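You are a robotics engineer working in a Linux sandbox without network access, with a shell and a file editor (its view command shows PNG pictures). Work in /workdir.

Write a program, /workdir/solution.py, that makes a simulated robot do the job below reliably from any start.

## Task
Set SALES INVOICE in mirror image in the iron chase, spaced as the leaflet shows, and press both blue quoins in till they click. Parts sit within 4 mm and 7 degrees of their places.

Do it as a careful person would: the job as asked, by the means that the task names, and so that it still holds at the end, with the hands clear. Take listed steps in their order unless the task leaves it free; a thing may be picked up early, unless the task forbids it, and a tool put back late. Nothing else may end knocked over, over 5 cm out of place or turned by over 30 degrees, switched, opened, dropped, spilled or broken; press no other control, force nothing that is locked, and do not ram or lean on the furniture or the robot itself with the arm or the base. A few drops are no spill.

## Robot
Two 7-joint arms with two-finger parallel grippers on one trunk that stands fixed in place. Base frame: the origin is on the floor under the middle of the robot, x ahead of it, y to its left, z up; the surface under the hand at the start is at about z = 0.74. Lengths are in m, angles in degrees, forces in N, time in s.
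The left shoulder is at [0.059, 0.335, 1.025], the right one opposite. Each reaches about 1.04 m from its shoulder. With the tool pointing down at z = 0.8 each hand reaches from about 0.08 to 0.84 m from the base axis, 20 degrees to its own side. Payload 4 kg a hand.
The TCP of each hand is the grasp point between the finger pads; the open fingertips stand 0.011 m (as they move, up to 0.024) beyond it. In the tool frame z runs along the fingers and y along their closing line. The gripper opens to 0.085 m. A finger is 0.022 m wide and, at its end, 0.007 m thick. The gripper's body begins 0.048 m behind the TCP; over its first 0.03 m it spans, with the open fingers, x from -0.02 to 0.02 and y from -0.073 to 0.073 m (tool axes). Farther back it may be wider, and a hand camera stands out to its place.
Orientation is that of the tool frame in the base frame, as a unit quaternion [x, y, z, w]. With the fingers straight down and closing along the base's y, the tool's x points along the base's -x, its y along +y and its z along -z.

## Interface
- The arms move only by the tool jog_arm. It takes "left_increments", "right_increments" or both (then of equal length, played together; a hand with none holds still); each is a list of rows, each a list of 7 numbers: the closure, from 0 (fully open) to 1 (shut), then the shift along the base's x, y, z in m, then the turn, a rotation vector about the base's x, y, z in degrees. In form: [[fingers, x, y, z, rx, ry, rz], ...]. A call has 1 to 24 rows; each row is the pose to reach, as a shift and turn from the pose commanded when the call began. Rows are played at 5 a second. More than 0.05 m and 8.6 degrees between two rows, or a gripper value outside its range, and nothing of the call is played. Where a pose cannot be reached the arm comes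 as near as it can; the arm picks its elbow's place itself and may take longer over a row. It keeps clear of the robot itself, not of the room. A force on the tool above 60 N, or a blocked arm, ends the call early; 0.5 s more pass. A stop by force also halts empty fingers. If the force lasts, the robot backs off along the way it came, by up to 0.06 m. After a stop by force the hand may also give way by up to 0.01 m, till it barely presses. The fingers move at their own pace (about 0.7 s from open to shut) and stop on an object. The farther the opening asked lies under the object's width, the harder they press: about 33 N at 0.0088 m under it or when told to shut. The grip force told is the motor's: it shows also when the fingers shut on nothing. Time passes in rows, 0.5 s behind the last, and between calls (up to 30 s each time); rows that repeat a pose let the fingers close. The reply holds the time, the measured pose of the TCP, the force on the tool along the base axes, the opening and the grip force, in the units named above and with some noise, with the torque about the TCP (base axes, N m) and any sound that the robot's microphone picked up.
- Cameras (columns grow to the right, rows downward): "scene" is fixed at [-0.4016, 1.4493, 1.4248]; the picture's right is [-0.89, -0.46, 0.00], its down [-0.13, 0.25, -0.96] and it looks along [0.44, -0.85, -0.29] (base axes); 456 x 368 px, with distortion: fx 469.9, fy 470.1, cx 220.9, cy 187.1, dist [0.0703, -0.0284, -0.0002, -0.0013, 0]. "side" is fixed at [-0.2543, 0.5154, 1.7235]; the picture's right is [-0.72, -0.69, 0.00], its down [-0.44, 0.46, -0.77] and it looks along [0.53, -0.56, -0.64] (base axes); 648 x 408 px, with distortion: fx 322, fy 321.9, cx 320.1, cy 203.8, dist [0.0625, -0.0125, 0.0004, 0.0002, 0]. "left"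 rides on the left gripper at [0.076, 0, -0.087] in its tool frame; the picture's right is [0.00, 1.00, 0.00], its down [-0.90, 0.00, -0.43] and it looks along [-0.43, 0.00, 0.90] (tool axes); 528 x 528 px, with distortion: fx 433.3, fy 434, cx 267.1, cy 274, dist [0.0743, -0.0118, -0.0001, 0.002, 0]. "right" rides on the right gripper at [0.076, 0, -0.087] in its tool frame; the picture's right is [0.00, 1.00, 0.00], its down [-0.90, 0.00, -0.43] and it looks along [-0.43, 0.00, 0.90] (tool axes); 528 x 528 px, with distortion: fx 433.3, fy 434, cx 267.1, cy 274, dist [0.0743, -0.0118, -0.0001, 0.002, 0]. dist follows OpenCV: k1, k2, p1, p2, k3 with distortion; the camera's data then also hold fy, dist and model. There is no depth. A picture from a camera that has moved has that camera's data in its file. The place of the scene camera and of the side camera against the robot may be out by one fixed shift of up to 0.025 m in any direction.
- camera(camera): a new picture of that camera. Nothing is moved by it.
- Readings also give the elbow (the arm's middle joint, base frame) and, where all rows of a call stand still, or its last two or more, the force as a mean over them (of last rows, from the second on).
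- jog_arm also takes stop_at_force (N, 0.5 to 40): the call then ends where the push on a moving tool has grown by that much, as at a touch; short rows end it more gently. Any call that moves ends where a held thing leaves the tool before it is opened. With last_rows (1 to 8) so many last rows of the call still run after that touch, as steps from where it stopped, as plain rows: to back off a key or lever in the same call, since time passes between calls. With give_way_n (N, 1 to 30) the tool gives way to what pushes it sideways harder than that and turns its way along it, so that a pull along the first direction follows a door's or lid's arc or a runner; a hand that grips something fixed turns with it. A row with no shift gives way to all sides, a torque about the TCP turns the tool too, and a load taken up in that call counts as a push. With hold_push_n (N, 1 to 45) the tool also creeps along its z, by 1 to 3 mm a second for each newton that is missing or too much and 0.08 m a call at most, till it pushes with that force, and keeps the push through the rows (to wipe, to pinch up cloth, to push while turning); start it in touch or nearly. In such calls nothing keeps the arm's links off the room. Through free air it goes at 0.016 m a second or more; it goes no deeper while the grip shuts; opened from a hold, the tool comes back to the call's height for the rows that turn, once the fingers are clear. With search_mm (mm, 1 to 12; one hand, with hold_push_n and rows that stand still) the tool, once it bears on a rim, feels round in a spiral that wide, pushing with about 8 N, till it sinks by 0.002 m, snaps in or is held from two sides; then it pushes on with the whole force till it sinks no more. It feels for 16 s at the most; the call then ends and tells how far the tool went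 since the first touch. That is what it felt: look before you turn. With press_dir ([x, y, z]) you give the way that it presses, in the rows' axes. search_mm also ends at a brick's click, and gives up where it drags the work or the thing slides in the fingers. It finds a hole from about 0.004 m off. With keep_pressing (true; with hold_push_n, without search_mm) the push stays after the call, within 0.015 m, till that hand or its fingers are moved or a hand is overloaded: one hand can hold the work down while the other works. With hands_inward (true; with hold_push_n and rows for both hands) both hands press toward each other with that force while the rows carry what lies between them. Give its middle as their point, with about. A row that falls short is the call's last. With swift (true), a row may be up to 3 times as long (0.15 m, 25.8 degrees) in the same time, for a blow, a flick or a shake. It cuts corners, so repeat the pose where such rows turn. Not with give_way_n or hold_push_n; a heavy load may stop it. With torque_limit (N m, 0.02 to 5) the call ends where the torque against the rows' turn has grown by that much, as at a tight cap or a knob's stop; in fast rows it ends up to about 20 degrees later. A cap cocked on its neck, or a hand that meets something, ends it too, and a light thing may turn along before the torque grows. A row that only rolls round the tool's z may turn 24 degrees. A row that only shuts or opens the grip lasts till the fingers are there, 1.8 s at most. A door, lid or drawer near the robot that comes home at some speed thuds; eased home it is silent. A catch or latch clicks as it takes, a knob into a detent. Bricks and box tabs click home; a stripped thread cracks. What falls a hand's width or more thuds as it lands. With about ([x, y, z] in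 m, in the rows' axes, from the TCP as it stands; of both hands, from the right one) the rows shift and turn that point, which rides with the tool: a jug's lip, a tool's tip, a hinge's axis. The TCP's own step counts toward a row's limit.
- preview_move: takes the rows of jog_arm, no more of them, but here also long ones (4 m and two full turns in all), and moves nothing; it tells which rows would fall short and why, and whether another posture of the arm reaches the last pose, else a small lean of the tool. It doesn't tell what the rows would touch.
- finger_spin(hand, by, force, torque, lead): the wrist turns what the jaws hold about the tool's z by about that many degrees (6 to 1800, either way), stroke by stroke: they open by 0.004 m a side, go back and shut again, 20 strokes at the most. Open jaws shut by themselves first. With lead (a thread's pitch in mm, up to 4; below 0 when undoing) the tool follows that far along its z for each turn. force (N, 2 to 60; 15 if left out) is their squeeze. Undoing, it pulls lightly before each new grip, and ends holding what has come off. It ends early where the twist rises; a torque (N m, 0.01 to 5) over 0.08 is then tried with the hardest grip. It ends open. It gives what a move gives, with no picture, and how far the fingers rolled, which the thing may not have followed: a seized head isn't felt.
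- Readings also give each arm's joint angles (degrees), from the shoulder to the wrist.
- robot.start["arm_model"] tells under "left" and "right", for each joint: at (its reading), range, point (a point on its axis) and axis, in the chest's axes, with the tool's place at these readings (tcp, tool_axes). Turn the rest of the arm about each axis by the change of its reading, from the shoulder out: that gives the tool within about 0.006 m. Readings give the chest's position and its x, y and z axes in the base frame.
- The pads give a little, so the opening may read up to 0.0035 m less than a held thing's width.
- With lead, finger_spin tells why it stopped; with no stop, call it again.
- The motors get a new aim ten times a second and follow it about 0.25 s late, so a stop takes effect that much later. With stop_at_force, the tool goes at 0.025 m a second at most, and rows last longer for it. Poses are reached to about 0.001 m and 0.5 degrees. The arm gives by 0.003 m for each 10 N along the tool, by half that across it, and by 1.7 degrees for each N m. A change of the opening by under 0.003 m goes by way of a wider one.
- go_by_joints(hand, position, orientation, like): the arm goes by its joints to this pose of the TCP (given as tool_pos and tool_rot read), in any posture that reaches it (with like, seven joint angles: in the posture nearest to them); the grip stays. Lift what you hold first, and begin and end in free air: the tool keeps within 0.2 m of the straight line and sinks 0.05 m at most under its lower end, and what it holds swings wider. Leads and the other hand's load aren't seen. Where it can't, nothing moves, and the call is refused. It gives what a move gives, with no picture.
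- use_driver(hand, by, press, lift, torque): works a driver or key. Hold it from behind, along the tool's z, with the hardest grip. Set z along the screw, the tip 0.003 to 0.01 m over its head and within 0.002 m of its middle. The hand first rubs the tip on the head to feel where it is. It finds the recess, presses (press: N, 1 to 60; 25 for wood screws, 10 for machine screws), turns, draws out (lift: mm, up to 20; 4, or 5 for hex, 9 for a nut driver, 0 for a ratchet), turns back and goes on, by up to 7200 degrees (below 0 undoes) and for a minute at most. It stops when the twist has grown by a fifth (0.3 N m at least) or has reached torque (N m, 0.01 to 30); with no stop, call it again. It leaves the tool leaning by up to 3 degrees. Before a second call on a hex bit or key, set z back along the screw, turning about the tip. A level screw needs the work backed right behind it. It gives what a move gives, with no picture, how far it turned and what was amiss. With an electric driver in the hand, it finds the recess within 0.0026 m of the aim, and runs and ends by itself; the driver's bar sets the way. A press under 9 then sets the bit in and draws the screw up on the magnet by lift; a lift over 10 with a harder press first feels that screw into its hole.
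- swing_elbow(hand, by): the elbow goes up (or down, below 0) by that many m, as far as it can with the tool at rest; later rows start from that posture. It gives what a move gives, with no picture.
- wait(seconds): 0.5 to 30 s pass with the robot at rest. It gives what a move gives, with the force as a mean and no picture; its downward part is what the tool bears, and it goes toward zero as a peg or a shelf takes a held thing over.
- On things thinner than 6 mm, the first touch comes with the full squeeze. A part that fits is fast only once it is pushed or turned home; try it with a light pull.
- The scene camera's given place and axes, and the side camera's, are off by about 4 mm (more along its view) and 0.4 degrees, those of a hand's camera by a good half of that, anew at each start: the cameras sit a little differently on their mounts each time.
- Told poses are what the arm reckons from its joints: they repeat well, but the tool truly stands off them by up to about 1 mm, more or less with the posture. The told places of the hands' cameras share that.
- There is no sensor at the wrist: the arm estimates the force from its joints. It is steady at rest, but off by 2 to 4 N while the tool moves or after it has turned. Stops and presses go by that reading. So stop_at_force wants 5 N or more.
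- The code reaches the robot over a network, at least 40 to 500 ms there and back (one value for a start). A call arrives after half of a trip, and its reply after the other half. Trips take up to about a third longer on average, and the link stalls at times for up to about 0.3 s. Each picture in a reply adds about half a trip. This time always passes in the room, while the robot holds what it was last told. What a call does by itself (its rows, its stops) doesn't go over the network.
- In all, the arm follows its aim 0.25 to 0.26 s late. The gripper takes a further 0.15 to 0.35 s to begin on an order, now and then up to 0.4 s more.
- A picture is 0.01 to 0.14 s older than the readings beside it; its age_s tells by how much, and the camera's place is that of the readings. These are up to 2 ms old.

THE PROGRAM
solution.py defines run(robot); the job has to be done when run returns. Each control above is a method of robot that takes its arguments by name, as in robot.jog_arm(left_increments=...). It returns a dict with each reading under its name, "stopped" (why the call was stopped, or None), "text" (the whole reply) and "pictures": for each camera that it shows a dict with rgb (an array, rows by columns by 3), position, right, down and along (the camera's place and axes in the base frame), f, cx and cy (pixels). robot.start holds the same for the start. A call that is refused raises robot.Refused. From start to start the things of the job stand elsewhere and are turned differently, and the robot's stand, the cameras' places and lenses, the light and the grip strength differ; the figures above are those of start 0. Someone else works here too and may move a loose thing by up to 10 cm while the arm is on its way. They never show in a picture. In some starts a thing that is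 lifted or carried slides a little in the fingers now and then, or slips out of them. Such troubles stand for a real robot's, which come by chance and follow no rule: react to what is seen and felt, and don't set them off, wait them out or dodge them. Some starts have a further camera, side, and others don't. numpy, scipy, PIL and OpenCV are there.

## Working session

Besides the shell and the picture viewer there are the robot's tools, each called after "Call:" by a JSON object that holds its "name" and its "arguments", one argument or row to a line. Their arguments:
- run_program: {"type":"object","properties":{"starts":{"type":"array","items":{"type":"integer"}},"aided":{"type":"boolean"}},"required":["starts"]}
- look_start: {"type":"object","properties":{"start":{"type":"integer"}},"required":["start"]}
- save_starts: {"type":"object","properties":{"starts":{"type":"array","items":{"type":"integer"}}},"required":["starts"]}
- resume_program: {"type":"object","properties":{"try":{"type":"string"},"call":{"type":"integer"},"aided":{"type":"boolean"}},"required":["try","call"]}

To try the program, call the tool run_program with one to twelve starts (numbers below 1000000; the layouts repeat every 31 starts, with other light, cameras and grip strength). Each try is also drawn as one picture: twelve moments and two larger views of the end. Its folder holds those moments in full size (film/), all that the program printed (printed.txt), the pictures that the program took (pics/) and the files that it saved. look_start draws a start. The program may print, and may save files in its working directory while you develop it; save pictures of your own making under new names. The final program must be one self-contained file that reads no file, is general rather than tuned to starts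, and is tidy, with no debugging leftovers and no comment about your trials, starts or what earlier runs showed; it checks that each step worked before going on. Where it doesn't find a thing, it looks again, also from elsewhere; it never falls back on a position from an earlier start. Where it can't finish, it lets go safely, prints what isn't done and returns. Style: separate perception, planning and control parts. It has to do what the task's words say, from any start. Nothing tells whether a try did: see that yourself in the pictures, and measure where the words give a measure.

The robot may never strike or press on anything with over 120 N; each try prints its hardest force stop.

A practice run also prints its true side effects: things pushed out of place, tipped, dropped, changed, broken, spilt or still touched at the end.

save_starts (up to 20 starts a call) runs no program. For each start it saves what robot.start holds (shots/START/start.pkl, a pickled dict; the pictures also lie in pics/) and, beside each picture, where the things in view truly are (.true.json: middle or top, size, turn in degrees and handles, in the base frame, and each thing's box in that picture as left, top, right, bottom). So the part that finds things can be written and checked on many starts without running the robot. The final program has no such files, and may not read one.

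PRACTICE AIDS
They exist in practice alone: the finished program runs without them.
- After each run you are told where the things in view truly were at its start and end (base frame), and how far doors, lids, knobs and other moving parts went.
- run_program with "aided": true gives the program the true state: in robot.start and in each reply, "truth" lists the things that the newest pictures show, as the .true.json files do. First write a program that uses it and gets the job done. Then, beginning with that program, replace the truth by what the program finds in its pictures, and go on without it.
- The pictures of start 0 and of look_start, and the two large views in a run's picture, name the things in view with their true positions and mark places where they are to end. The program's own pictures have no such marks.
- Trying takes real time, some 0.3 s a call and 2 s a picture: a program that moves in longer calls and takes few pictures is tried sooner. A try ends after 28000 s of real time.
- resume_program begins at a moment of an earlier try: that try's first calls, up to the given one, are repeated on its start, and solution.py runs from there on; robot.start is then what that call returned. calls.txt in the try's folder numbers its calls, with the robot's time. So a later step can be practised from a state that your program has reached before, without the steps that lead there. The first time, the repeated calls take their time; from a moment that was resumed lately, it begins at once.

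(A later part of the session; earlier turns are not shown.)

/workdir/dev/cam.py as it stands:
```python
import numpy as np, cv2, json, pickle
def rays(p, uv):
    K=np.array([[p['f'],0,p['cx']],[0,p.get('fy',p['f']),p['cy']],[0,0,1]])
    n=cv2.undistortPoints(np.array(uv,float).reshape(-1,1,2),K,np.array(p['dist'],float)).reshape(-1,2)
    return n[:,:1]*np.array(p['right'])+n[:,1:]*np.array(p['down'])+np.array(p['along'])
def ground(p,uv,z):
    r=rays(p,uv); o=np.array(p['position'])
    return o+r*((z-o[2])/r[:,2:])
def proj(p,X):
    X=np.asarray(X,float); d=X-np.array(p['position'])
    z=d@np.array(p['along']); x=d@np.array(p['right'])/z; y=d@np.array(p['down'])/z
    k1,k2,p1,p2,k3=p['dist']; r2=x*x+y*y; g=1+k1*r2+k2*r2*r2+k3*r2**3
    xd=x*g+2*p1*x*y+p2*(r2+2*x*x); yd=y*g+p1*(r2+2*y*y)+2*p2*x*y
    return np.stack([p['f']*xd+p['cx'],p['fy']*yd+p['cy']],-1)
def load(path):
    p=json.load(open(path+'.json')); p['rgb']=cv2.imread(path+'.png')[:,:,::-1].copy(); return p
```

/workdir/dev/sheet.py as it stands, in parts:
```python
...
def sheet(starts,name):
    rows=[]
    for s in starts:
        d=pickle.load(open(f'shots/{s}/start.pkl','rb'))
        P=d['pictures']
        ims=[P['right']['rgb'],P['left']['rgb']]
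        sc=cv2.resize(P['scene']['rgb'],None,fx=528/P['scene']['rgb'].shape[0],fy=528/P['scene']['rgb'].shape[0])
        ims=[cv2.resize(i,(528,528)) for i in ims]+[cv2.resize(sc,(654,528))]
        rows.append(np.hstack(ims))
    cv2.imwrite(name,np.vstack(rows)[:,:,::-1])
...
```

Call:
{"name": "run_program", "arguments": {
  "starts": [0],
  "aided": true
}}

```text
start 0: the program ran to its end; ended at 26 s after 19 calls; force stops 0; side effects: none; picture: runs/002_start0/film.png
truly, at the start (base frame, m): letter s block middle [0.459, -0.003, 0.752], turned -19.0 degrees; letter a block middle [0.563, 0.29, 0.752], turned 67.0 degrees; letter l block middle [0.64, 0.314, 0.752], turned -2.0 degrees; letter e block middle [0.434, 0.31, 0.752], turned -89.0 degrees; letter s block middle [0.481, 0.063, 0.752], turned 85.0 degrees; letter i block middle [0.748, 0.103, 0.752], turned 5.0 degrees; letter n block middle [0.47, 0.394, 0.752], turned -142.0 degrees; letter v block middle [0.594, 0.18, 0.752], turned 108.0 degrees; letter o block middle [0.815, 0.388, 0.752], turned 128.0 degrees; letter i block middle [0.765, -0.07, 0.752], turned 41.0 degrees; letter c block middle [0.89, 0.279, 0.752], turned 30.0 degrees; letter e block middle [0.489, 0.127, 0.752], turned 42.0 degrees; lead spacer middle [0.651, -0.324, 0.749], turned -33.0 degrees; lead spacer middle [0.78, -0.411, 0.749], turned 145.0 degrees; long spacing stick middle [0.545, -0.536, 0.749], turned 45.0 degrees; long spacing stick middle [0.875, -0.364, 0.749], turned 69.0 degrees
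truly, at the end (base frame, m): letter s block middle [0.459, -0.003, 0.752], turned -19.0 degrees; letter a block middle [0.563, 0.29, 0.752], turned 67.0 degrees; letter l block middle [0.64, 0.314, 0.752], turned -2.0 degrees; letter e block middle [0.434, 0.31, 0.752], turned -89.0 degrees; letter s block middle [0.481, 0.063, 0.752], turned 85.0 degrees; letter i block middle [0.748, 0.103, 0.752], turned 5.0 degrees; letter n block middle [0.47, 0.394, 0.752], turned -142.0 degrees; letter v block middle [0.594, 0.18, 0.752], turned 108.0 degrees; letter o block middle [0.815, 0.388, 0.752], turned 128.0 degrees; letter i block middle [0.765, -0.07, 0.752], turned 41.0 degrees; letter c block middle [0.89, 0.279, 0.752], turned 30.0 degrees; letter e block middle [0.489, 0.127, 0.752], turned 42.0 degrees; lead spacer middle [0.651, -0.324, 0.749], turned -33.0 degrees; lead spacer middle [0.78, -0.411, 0.749], turned 145.0 degrees; long spacing stick middle [0.545, -0.536, 0.749], turned 45.0 degrees; long spacing stick middle [0.875, -0.364, 0.749], turned 69.0 degrees
', 'right_elbow', "right joints allow a turn about the tool's z of", 'chest position', 'chest axes', 'truth', 'pictures']
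time_s: 23.0
left_tool_pos: [0.4496, 0.349, 1.0498]
left_tool_rot: [0.001, 1.0, 0.0, 0.0]
left_ft_force: [-0.5, -0.6, -1.7]
left_torque: [-0.15, -0.07, 0.0]
left_opening: 0.0853
left_grip_force: 0.0
left_joint angles: [-31.9, 15.2, -37.4, 91.5, 9.4, 76.5, 173.4]
left_elbow: [0.1472, 0.3922, 1.432]
right_tool_pos: [0.8204, -0.06, 1.0108]
right_tool_rot: [0.0, 0.953, 0.0, 0.302]
right_ft_force: [0.5, 1.4, 2.1]
right_torque: [-0.05, 0.37, -0.01]
right_opening: 0.0853
right_grip_force: 0.1
right_joint angles: [12.2, 56.6, -43.0, 41.8, 58.7, 63.7, 135.1]
right_elbow: [0.403, -0.2631, 1.2599]
right joints allow a turn about the tool's z of: [330.0, -40.0]
chest position: [0.0001, -0.0001, 1.0248]
chest axes: [[1.0, -0.0001, 0.0], [0.0001, 1.0, 0.0], [0.0, 0.0, 1.0]] [] ['stopped', 'text', 'time_s', 'left_tool_pos', 'left_tool_rot', 'left_ft_force', 'left_torque', 'left_opening', 'left_grip_force', 'left_joint angles', 'left_elbow', 'right_tool_pos', 'right_tool_rot', 'right_ft_force', 'right_torque', 'right_opening', 'right_grip_force', 'right_joint angles', 'right_elbow', "right joints allow a turn about the tool's z of", 'chest position', 'chest axes', 'truth', 'pictures']
time_s: 25.5
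left_tool_pos: [0.4496, 0.3491, 1.0498]
left_tool_rot: [0.001, 1.0, 0.0, 0.0]
left_ft_force: [-1.1, -1.1, -1.3]
left_torque: [0.11, -0.25, 0.11]
left_opening: 0.0853
left_grip_force: 0.1
left_joint angles: [-31.9, 15.2, -37.4, 91.5, 9.4, 76.5, 173.4]
left_elbow: [0.1472, 0.3922, 1.432]
right_tool_pos: [0.8193, -0.1697, 1.0099]
right_tool_rot: [0.0, 0.954, 0.0, 0.301]
right_ft_force: [1.0, 1.3, 1.3]
right_torque: [-0.18, 0.42, -0.09]
right_opening: 0.0853
right_grip_force: 0.1
right_joint angles: [-2.5, 51.7, -46.5, 55.5, 57.7, 56.8, 137.7]
right_elbow: [0.387, -0.351, 1.2889]
right joints allow a turn about the tool's z of: [360.0, -40.0]
chest position: [0.0001, -0.0001, 1.0248]
chest axes: [[1.0, -0.0001, 0.0], [0.0001, 1.0, 0.0], [0.0, 0.0, 1.0]] [] ['stopped', 'text', 'time_s', 'left_tool_pos', 'left_tool_rot', 'left_ft_force', 'left_torque', 'left_opening', 'left_grip_force', 'left_joint angles', 'left_elbow', 'right_tool_pos', 'right_tool_rot', 'right_ft_force', 'right_torque', 'right_opening', 'right_grip_force', 'right_joint angles', 'right_elbow', "right joints allow a turn about the tool's z of", 'chest position', 'chest axes', 'truth', 'pictures']
```

```bash
cd /workdir; ls -R runs/002_start0 | head -60; cat runs/002_start0/calls.txt | cut -c1-200; sed -n 18,30p runs/002_start0/printed.txt | cut -c1-600
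```

```text
runs/002_start0:
calls.txt
film
film.png
pics
printed.txt
solution.py

runs/002_start0/film:
00_0s.png
01_0s.png
02_7s.png
03_7s.png
04_12s.png
05_12s.png
06_17s.png
07_17s.png
08_23s.png
09_23s.png
10_26s.png
11_26s.png

runs/002_start0/pics:
000_left.json
000_left.png
000_right.json
000_right.png
000_scene.json
000_scene.png
000_side.json
000_side.png
003_right.json
003_right.png
006_right.json
006_right.png
008_right.json
008_right.png
011_right.json
011_right.png
013_right.json
013_right.png
016_right.json
016_right.png
018_right.json
018_right.png
021_right.json
021_right.png
023_right.json
023_right.png
1 1.7 s jog_arm
2 4.1 s jog_arm
3 4.5 s camera
4 6.5 s jog_arm
5 7.0 s camera
6 9.4 s jog_arm
7 9.8 s camera
8 12.3 s jog_arm
9 12.9 s camera
10 15.0 s jog_arm
11 15.5 s camera
12 17.5 s jog_arm
13 17.9 s camera
14 20.3 s jog_arm
15 20.7 s camera
16 23.0 s jog_arm
17 23.4 s camera
18 25.5 s jog_arm
19 25.9 s camera
left joints allow a turn about the tool's z of: [50.0, -360.0]
chest position: [0.0001, -0.0001, 1.0248]
chest axes: [[1.0, 0.0001, 0.0], [-0.0001, 1.0, 0.0], [0.0, 0.0, 1.0]] [] ['stopped', 'text', 'time_s', 'left_tool_pos', 'left_tool_rot', 'left_ft_force', 'left_torque', 'left_opening', 'left_grip_force', 'left_joint angles', 'left_elbow', 'right_tool_pos', 'right_tool_rot', 'right_ft_force', 'right_torque', 'right_opening', 'right_grip_force', 'right_joint angles', 'right_elbow', "left joints allow a turn about the tool's z of", 'chest position', 'chest axes', 'truth', 'pictures']
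time_s: 4.1
left_tool_pos: [0.4495, 0.3493, 1.0498]
left_tool_rot: [0.001, 1.0, 0.0, 0.0]
left_ft_force: [-0.7, -0.7, -1.5]
left_torque: [0.06, -0.26, -0.03]
left_opening: 0.0853
left_grip_force: 0.0
left_joint angles: [-31.9, 15.2, -37.4, 91.5, 9.4, 76.5, 173.4]
left_elbow: [0.1472, 0.3922, 1.432]
right_tool_pos: [0.5796, -0.0901, 1.0004]
```

```bash
cd /workdir; cat > dev/tile.py <<'E'
import sys,cv2,numpy as np
out,cols,scale=sys.argv[1],int(sys.argv[2]),float(sys.argv[3])
ims=[cv2.imread(f) for f in sys.argv[4:]]
h,w=ims[0].shape[:2]
ims=[cv2.resize(i,(int(w*scale),int(h*scale)),interpolation=cv2.INTER_CUBIC if scale>1 else cv2.INTER_AREA) for i in ims]
for i,f in zip(ims,sys.argv[4:]): cv2.putText(i,f.split('/')[-1][:-4],(3,12),0,0.45,(0,255,255),1)
while len(ims)%cols: ims.append(ims[0]*0)
cv2.imwrite(out,np.vstack([np.hstack(ims[i:i+cols]) for i in range(0,len(ims),cols)]))
E
P=runs/002_start0/pics; python3 dev/tile.py view/a.png 3 1.1 $P/003_right.png $P/006_right.png $P/008_right.png $P/011_right.png $P/013_right.png $P/016_right.png $P/023_right.png $P/021_right.png $P/018_right.png
```

```text
(no output)
```

View /workdir/view/a.png

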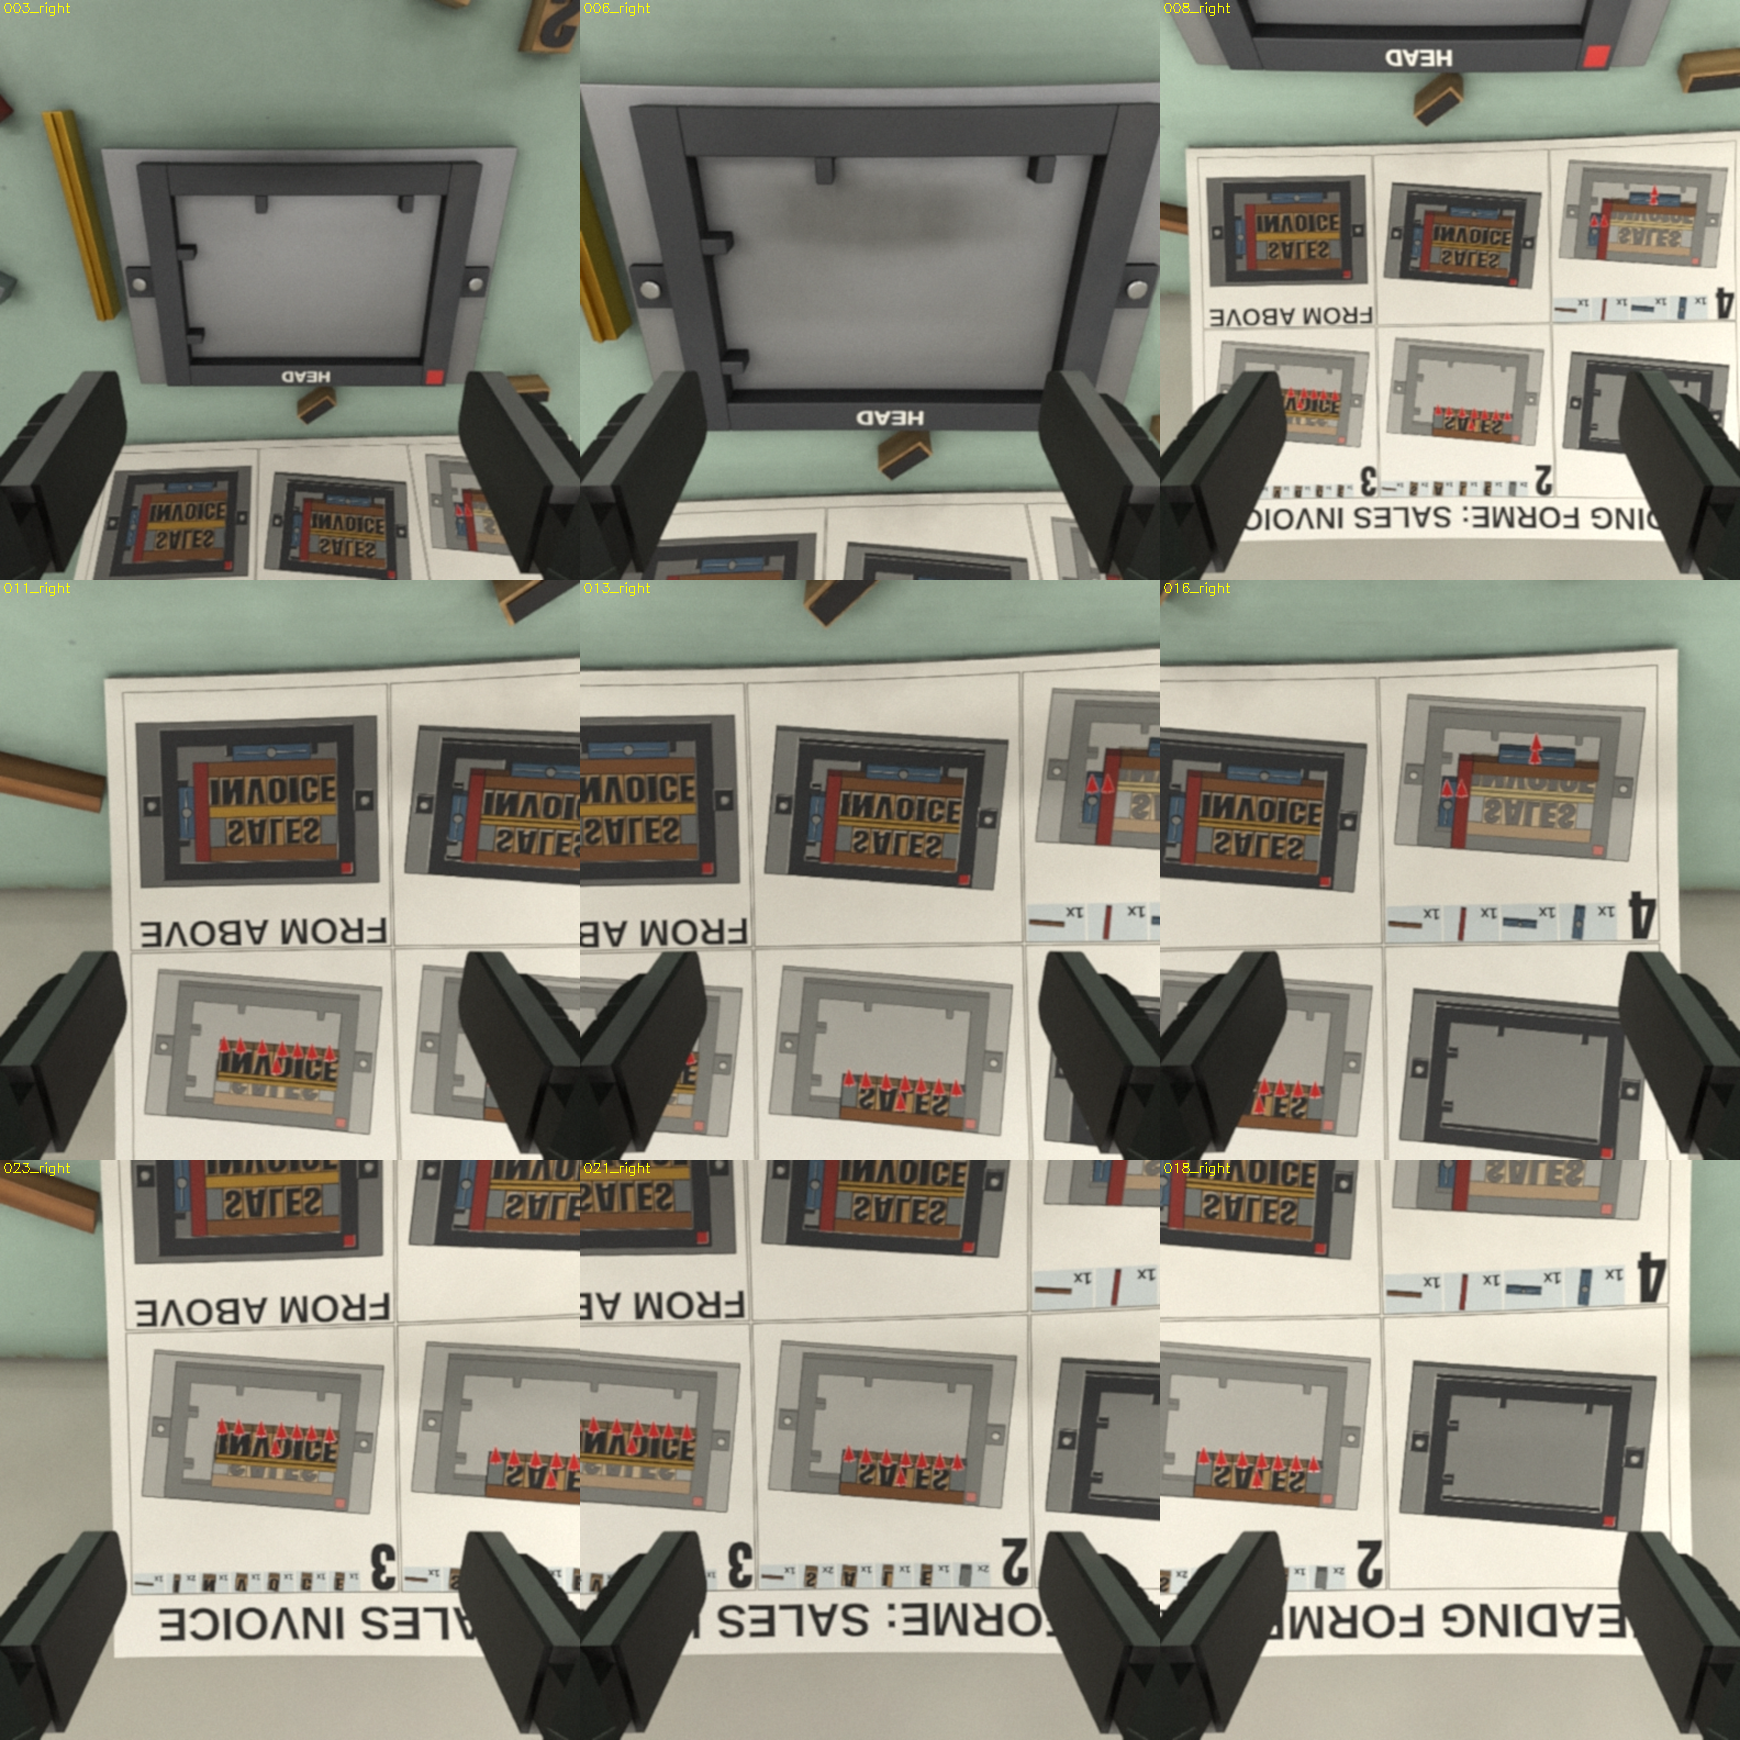

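```bash
cd /workdir; python3 -c "
import cv2,numpy as np
a=cv2.imread('runs/002_start0/pics/011_right.png')[110:295,112:357]
a=cv2.resize(a,None,fx=5,fy=5,interpolation=cv2.INTER_CUBIC)[::-1,::-1]
a=(255*(a/255.)**0.7).astype('uint8')
cv2.imwrite('view/a.png',a)
"
```

```text
(no output)
```

View /workdir/view/a.png

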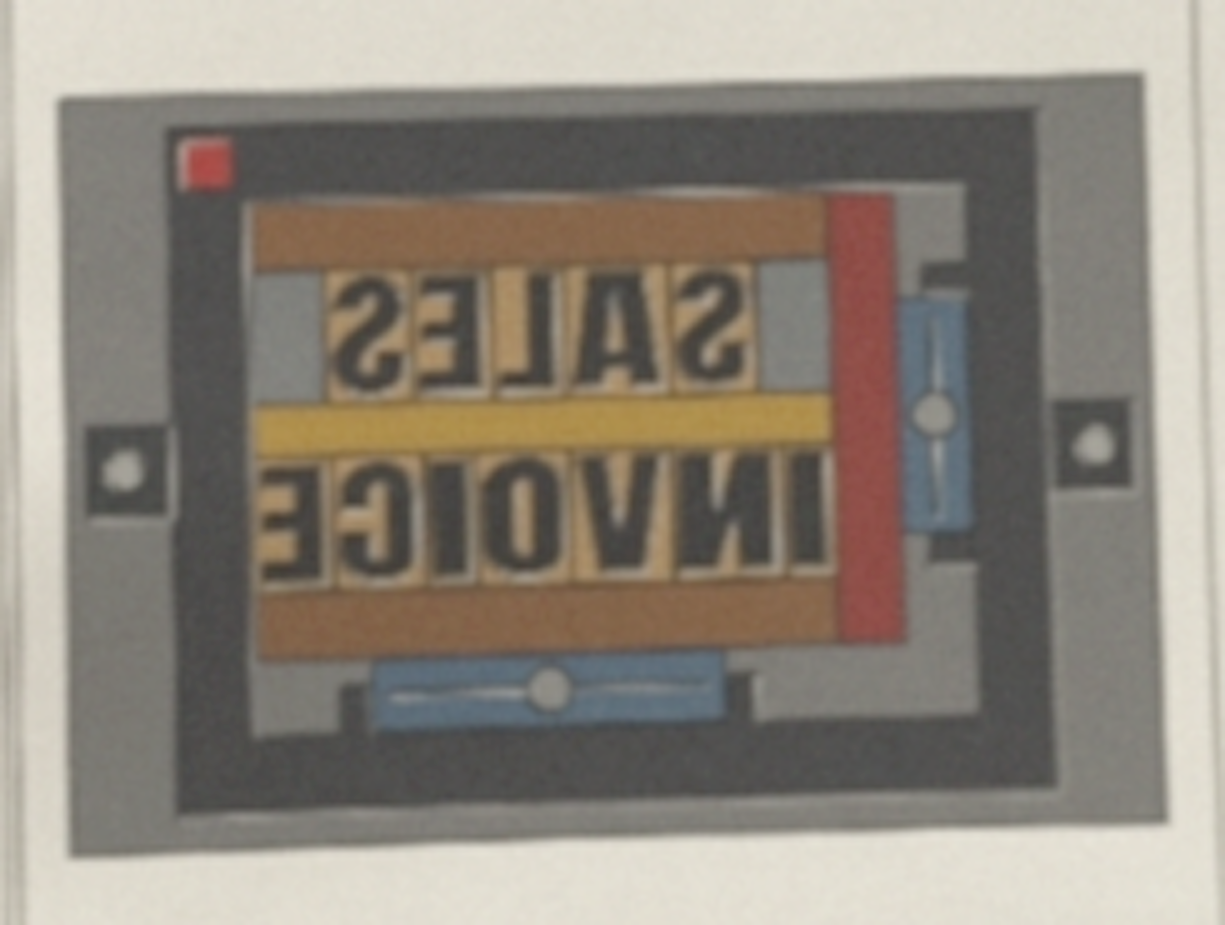

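View /workdir/runs/002_start0/film.png

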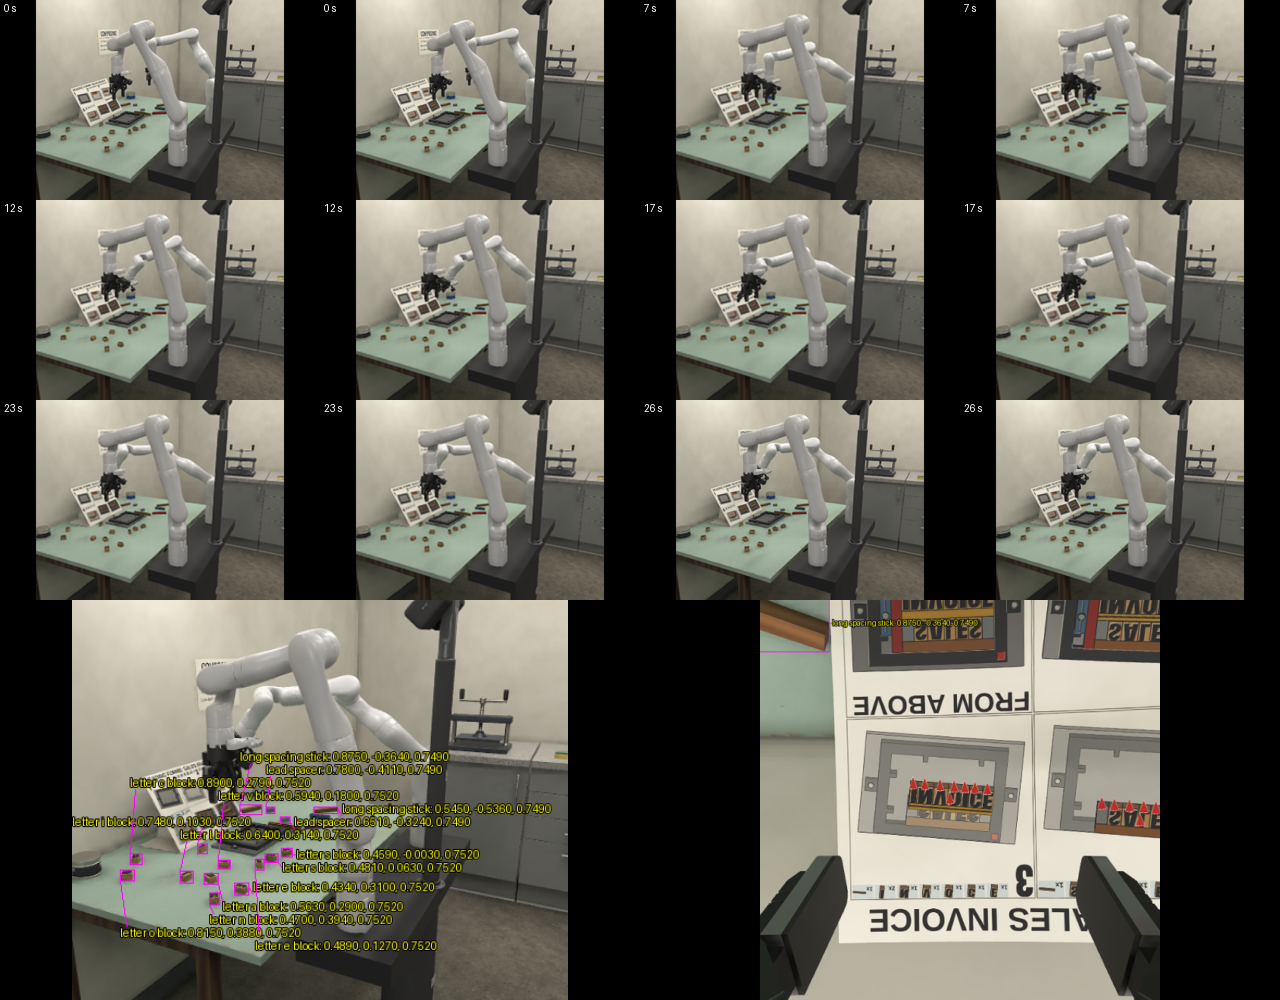

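```bash
cd /workdir; python3 - <<'E'
import sys; sys.path.insert(0,'dev')
from cam import *
tiles=[]
res=0.0028
xs=np.arange(1.05,0.25,-res); ys=np.arange(0.62,-0.66,-res)
X,Y=np.meshgrid(xs,ys,indexing='ij'); G=np.stack([X,Y,X*0+0.75],-1)
allp=[]
for s in range(20):
    d=pickle.load(open(f'shots/{s}/start.pkl','rb'))
    out=np.zeros(X.shape+(3,),np.uint8)
    for c in ['scene','left','right']:
        p=d['pictures'][c]; uv=proj(p,G).astype(np.float32)
        h,w=p['rgb'].shape[:2]
        dd=G-p['position']; ok=(uv[...,0]>0)&(uv[...,0]<w-1)&(uv[...,1]>0)&(uv[...,1]<h-1)&((dd@p['along'])/np.linalg.norm(dd,axis=-1)>0.7)
        if c!='scene': ok&=~((uv[...,1]>335)&(abs(uv[...,0]-267)>148))
        im=cv2.remap(p['rgb'],uv[...,0],uv[...,1],cv2.INTER_LINEAR); out[ok]=im[ok]
    cv2.putText(out,str(s),(3,15),0,0.6,(255,255,0),2)
    tiles.append(out)
    for x in json.load(open(f'shots/{s}/pics/000_scene.true.json'))['things']: allp.append((x['name'],*x['centre'],x['tilt']))
cv2.imwrite('view/a.png',np.vstack([np.hstack(tiles[i:i+4]) for i in range(0,20,4)])[:,:,::-1])
for k in ['letter','lead','long']:
    a=np.array([p[1:] for p in allp if p[0].startswith(k)]); print(k,a.min(0),a.max(0),np.hypot(a[:,0],a[:,1]).max())
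E
```

```text
letter [ 0.313 -0.223  0.752  0.   ] [0.89  0.554 0.752 0.   ] 0.9522588933688149
lead [ 0.396 -0.603  0.749  0.   ] [0.955 0.04  0.749 0.   ] 0.9851847542466337
long [ 0.35  -0.639  0.749  0.   ] [0.89  0.109 0.749 0.   ] 0.9753466050589401
```

View /workdir/view/a.png

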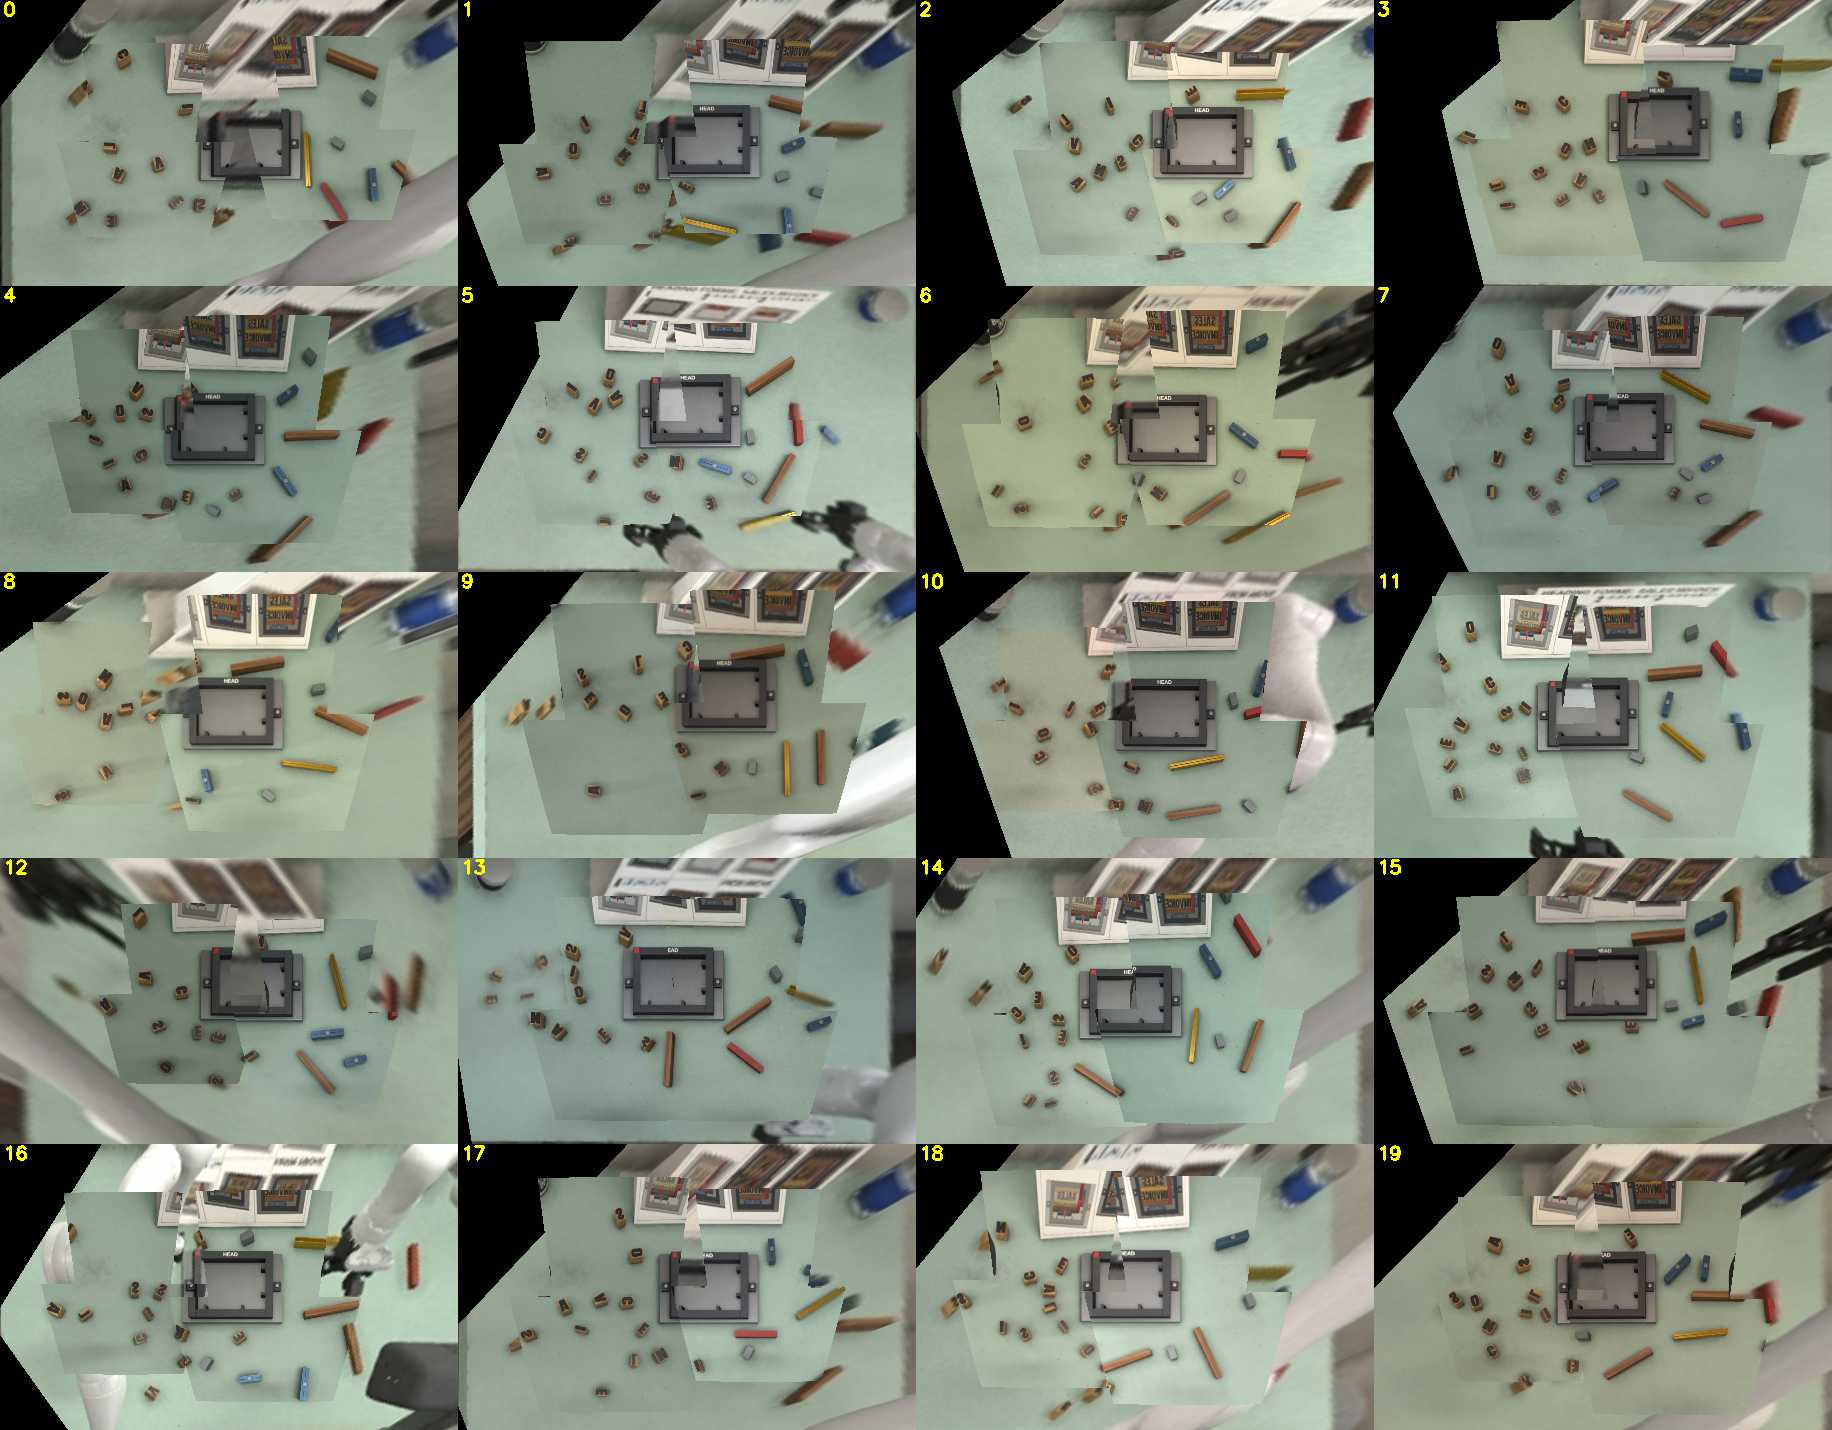

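```bash
cd /workdir; python3 - <<'E'
import sys; sys.path.insert(0,'dev')
from cam import *
p=load('shots/0/pics/000_right'); print(ground(p,[[106,161],[350,240],[250,80]],0.76))
p=load('runs/002_start0/pics/003_right'); print(ground(p,np.array([[137,163],[483,163],[168,385],[447,385],[172,196],[447,196],[192,366],[422,366]])/1.1,0.765))
p=load('shots/0/pics/000_scene'); cv2.imwrite('view/a.png',cv2.resize(p['rgb'][140:300,20:280,::-1],None,fx=4,fy=4))
E
cat > solution.py <<'E'
import numpy as np, pickle
from scipy.spatial.transform import Rotation as R
DOWN=R.from_quat([0,1,0,0])
def run(robot):
    st={'s':robot.start}; pics=[]
    def move(h,pos,rot,g=0,**kw):
        s=st['s']; p0=np.array(s[h+'_tool_pos']); r0=R.from_quat(s[h+'_tool_rot'])
        d=np.array(pos)-p0; rv=np.degrees((rot*r0.inv()).as_rotvec())
        n=int(max(np.linalg.norm(d)/0.04,np.linalg.norm(rv)/8,1))+1
        rows=[[g,*(d*k/n),*(rv*k/n)] for k in range(1,n+1)]
        rows=[[float(x) for x in r] for r in rows]
        st['s']=s=robot.jog_arm(**{h+'_increments':rows+[rows[-1]]},**kw)
        print(h,np.round(pos,4),s['time_s'],s[h+'_tool_pos'],s[h+'_ft_force'],s[h+'_opening'],s[h+'_joint angles'],s['stopped'])
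    def snap(h,tag):
        r=robot.camera(camera=h); pics.append((tag,h,r['pictures'][h],r.get(h+'_tool_pos'),r.get(h+'_tool_rot'),r.get('truth')))
        if len(pics)==1: print(list(r))
    def look(h,pt,d,yaw=0,tilt=0,tag=''):
        rot=R.from_euler('z',yaw,degrees=True)*R.from_euler('y',tilt,degrees=True)*DOWN
        al=rot.apply([-0.43,0,0.90]); cam=np.array(pt)-al*d
        move(h,cam-rot.apply([0.076,0,-0.087]),rot); snap(h,tag)
    for n,x,y in [('A',0.563,0.29),('L',0.64,0.314),('N',0.47,0.394),('E',0.434,0.31),('V',0.594,0.18),('E',0.489,0.127),('S',0.481,0.063),('S',0.459,-0.003)]:
        look('left',[x+0.01,y,0.763],0.16,tag=n)
    look('left',[0.815+0.02,0.388,0.763],0.19,tilt=-10,tag='O')
    look('left',[0.89+0.03,0.279,0.763],0.2,tilt=-20,tag='C')
    move('left',[0.45,0.40,1.0],DOWN)
    look('right',[0.53,-0.425,0.76],0.17,tag='quoin')
    look('right',[0.53,-0.425,0.76],0.17,yaw=90,tilt=-20,tag='quoin')
    look('right',[0.62,-0.235,0.76],0.2,yaw=90,tag='rule')
    look('right',[0.62,-0.1,0.76],0.3,yaw=90,tag='chase')
    look('right',[0.62,-0.1,0.76],0.3,yaw=180,tag='chase')
    look('right',[0.62,-0.1,0.76],0.3,yaw=270,tag='chase')
    look('right',[0.58,-0.1,0.76],0.2,yaw=180,tag='chase')
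    look('right',[0.62,-0.13,0.76],0.2,yaw=90,tag='chase')
    look('right',[0.65,-0.08,0.76],0.3,yaw=0,tag='chase')
    look('right',[0.56,-0.235,0.76],0.17,yaw=0,tag='rule')
    for g in (0.25,0.5,0.75,1.0):
        move('right',[0.45,-0.15,0.85],DOWN,g); snap('right','fingers')
    for x,y in [(0.45,-0.15),(0.64,-0.08),(0.565,-0.08)]:
        move('right',[x,y,0.82],DOWN,1)
        move('right',[x,y,0.755],DOWN,1,stop_at_force=6)
        print(st['s']['text'])
        r=robot.wait(seconds=1); print(r['right_tool_pos'],r['right_ft_force']); st['s']=r
        snap('right','touch')
        move('right',[x,y,0.82],DOWN,1)
    pickle.dump(pics,open('pics.pkl','wb'))
E
```

```text
[[ 0.53298862 -0.42270249  0.76      ]
 [ 0.59447953 -0.23925153  0.76      ]
 [ 0.47932313 -0.31670749  0.76      ]]
[[ 0.55757597 -0.19241871  0.765     ]
 [ 0.55847173  0.03281982  0.765     ]
 [ 0.73276905 -0.19270254  0.765     ]
 [ 0.73276664  0.03375818  0.765     ]
 [ 0.5788371  -0.17227323  0.765     ]
 [ 0.57948889  0.01293523  0.765     ]
 [ 0.71467068 -0.17164309  0.765     ]
 [ 0.71474275  0.01183839  0.765     ]]
```

Call:
{"name": "run_program", "arguments": {
  "starts": [0],
  "aided": true
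}}

```text
start 0: the program ran to its end; ended at 103 s after 64 calls; force stops 0; side effects: none; picture: runs/003_start0/film.png
truly, at the start (base frame, m): letter s block middle [0.459, -0.003, 0.752], turned -19.0 degrees; letter a block middle [0.563, 0.29, 0.752], turned 67.0 degrees; letter l block middle [0.64, 0.314, 0.752], turned -2.0 degrees; letter e block middle [0.434, 0.31, 0.752], turned -89.0 degrees; letter s block middle [0.481, 0.063, 0.752], turned 85.0 degrees; letter i block middle [0.748, 0.103, 0.752], turned 5.0 degrees; letter n block middle [0.47, 0.394, 0.752], turned -142.0 degrees; letter v block middle [0.594, 0.18, 0.752], turned 108.0 degrees; letter o block middle [0.815, 0.388, 0.752], turned 128.0 degrees; letter i block middle [0.765, -0.07, 0.752], turned 41.0 degrees; letter c block middle [0.89, 0.279, 0.752], turned 30.0 degrees; letter e block middle [0.489, 0.127, 0.752], turned 42.0 degrees; lead spacer middle [0.651, -0.324, 0.749], turned -33.0 degrees; lead spacer middle [0.78, -0.411, 0.749], turned 145.0 degrees; long spacing stick middle [0.545, -0.536, 0.749], turned 45.0 degrees; long spacing stick middle [0.875, -0.364, 0.749], turned 69.0 degrees
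truly, at the end (base frame, m): letter s block middle [0.459, -0.003, 0.752], turned -19.0 degrees; letter a block middle [0.509, 0.29, 0.752], turned 58.0 degrees; letter l block middle [0.64, 0.314, 0.752], turned -2.0 degrees; letter e block middle [0.434, 0.31, 0.752], turned -89.0 degrees; letter s block middle [0.481, 0.063, 0.752], turned 85.0 degrees; letter i block middle [0.748, 0.103, 0.752], turned 5.0 degrees; letter n block middle [0.47, 0.394, 0.752], turned -142.0 degrees; letter v block middle [0.594, 0.18, 0.752], turned 108.0 degrees; letter o block middle [0.815, 0.388, 0.752], turned 128.0 degrees; letter i block middle [0.765, -0.07, 0.752], turned 41.0 degrees; letter c block middle [0.89, 0.279, 0.752], turned 30.0 degrees; letter e block middle [0.489, 0.127, 0.752], turned 42.0 degrees; lead spacer middle [0.651, -0.324, 0.749], turned -33.0 degrees; lead spacer middle [0.78, -0.411, 0.749], turned 145.0 degrees; long spacing stick middle [0.545, -0.536, 0.749], turned 45.0 degrees; long spacing stick middle [0.875, -0.364, 0.749], turned 69.0 degrees
.22, -0.01, 0.02]
left_opening: 0.0853
left_grip_force: 0.0
left_joint angles: [-51.1, 24.7, -58.2, 96.9, 22.1, 71.1, 168.0]
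left_elbow: [0.1611, 0.4682, 1.4089]
right_tool_pos: [0.6399, -0.0799, 0.7758]
right_tool_rot: [-0.002, 1.0, 0.001, 0.0]
right_ft_force: [1.9, 1.6, 2.2]
right_torque: [-0.31, 0.31, 0.17]
right_opening: 0.0
right_grip_force: 25.1
right_joint angles: [46.9, 69.8, 62.0, 62.9, -58.5, 76.4, -172.7]
right_elbow: [0.3381, -0.0461, 1.1649]
right joints allow a turn about the tool's z of: [0.0, -360.0]
chest position: [0.0001, -0.0001, 1.0248]
chest axes: [[1.0, 0.0, 0.0], [0.0, 1.0, 0.0], [0.0, 0.0, 1.0]]
stopped in row 2 (right hand): the force on the tool changed by as much as was asked; the commanded pose now lies on the row's line, as far along as the tool got
[0.6401, -0.0799, 0.7758] [1.7, 2.4, 1.3]
right [ 0.64 -0.08  0.82] 94.3 [0.6403, -0.0797, 0.8205] [0.5, 1.5, -0.6] 0.0 [46.8, 66.3, 63.1, 61.3, -56.0, 80.0, -174.6] None
right [ 0.565 -0.08   0.82 ] 95.8 [0.5645, -0.0801, 0.8191] [1.5, 2.4, 0.8] 0.0 [57.0, 61.1, 64.9, 80.2, -55.8, 73.5, -168.3] None
right [ 0.565 -0.08   0.755] 98.4 [0.5649, -0.0794, 0.7909] [-0.5, 0.2, 0.2] 0.0 [56.5, 63.3, 63.1, 81.0, -57.4, 70.9, -167.5] stopped in row 2 (right hand): the force on the tool changed by as much as was asked; the commanded pose now lies on the row's line, as far along as the tool got
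time_s: 98.4
left_tool_pos: [0.4498, 0.4002, 0.9996]
left_tool_rot: [0.001, 1.0, 0.001, -0.001]
left_ft_force: [-1.0, -0.5, -1.4]
left_torque: [0.04, -0.31, 0.03]
left_opening: 0.0853
left_grip_force: 0.1
left_joint angles: [-51.1, 24.7, -58.2, 96.9, 22.1, 71.0, 168.0]
left_elbow: [0.1611, 0.4682, 1.4089]
right_tool_pos: [0.5649, -0.0794, 0.7909]
right_tool_rot: [-0.001, 1.0, -0.001, -0.001]
right_ft_force: [-0.5, 0.2, 0.2]
right_torque: [-0.01, -0.17, 0.08]
right_opening: 0.0
right_grip_force: 24.3
right_joint angles: [56.5, 63.3, 63.1, 81.0, -57.4, 70.9, -167.5]
right_elbow: [0.2771, -0.0201, 1.2089]
right joints allow a turn about the tool's z of: [10.0, -360.0]
chest position: [0.0001, -0.0001, 1.0248]
chest axes: [[1.0, 0.0, 0.0], [0.0, 1.0, 0.0], [0.0, 0.0, 1.0]]
stopped in row 2 (right hand): the force on the tool changed by as much as was asked; the commanded pose now lies on the row's line, as far along as the tool got
[0.5655, -0.0803, 0.7908] [-0.8, 0.6, -1.1]
right [ 0.565 -0.08   0.82 ] 102.5 [0.5647, -0.0796, 0.82] [-1.0, -0.1, -1.9] 0.0 [56.7, 60.8, 64.3, 79.9, -55.1, 73.4, -168.8] None
```

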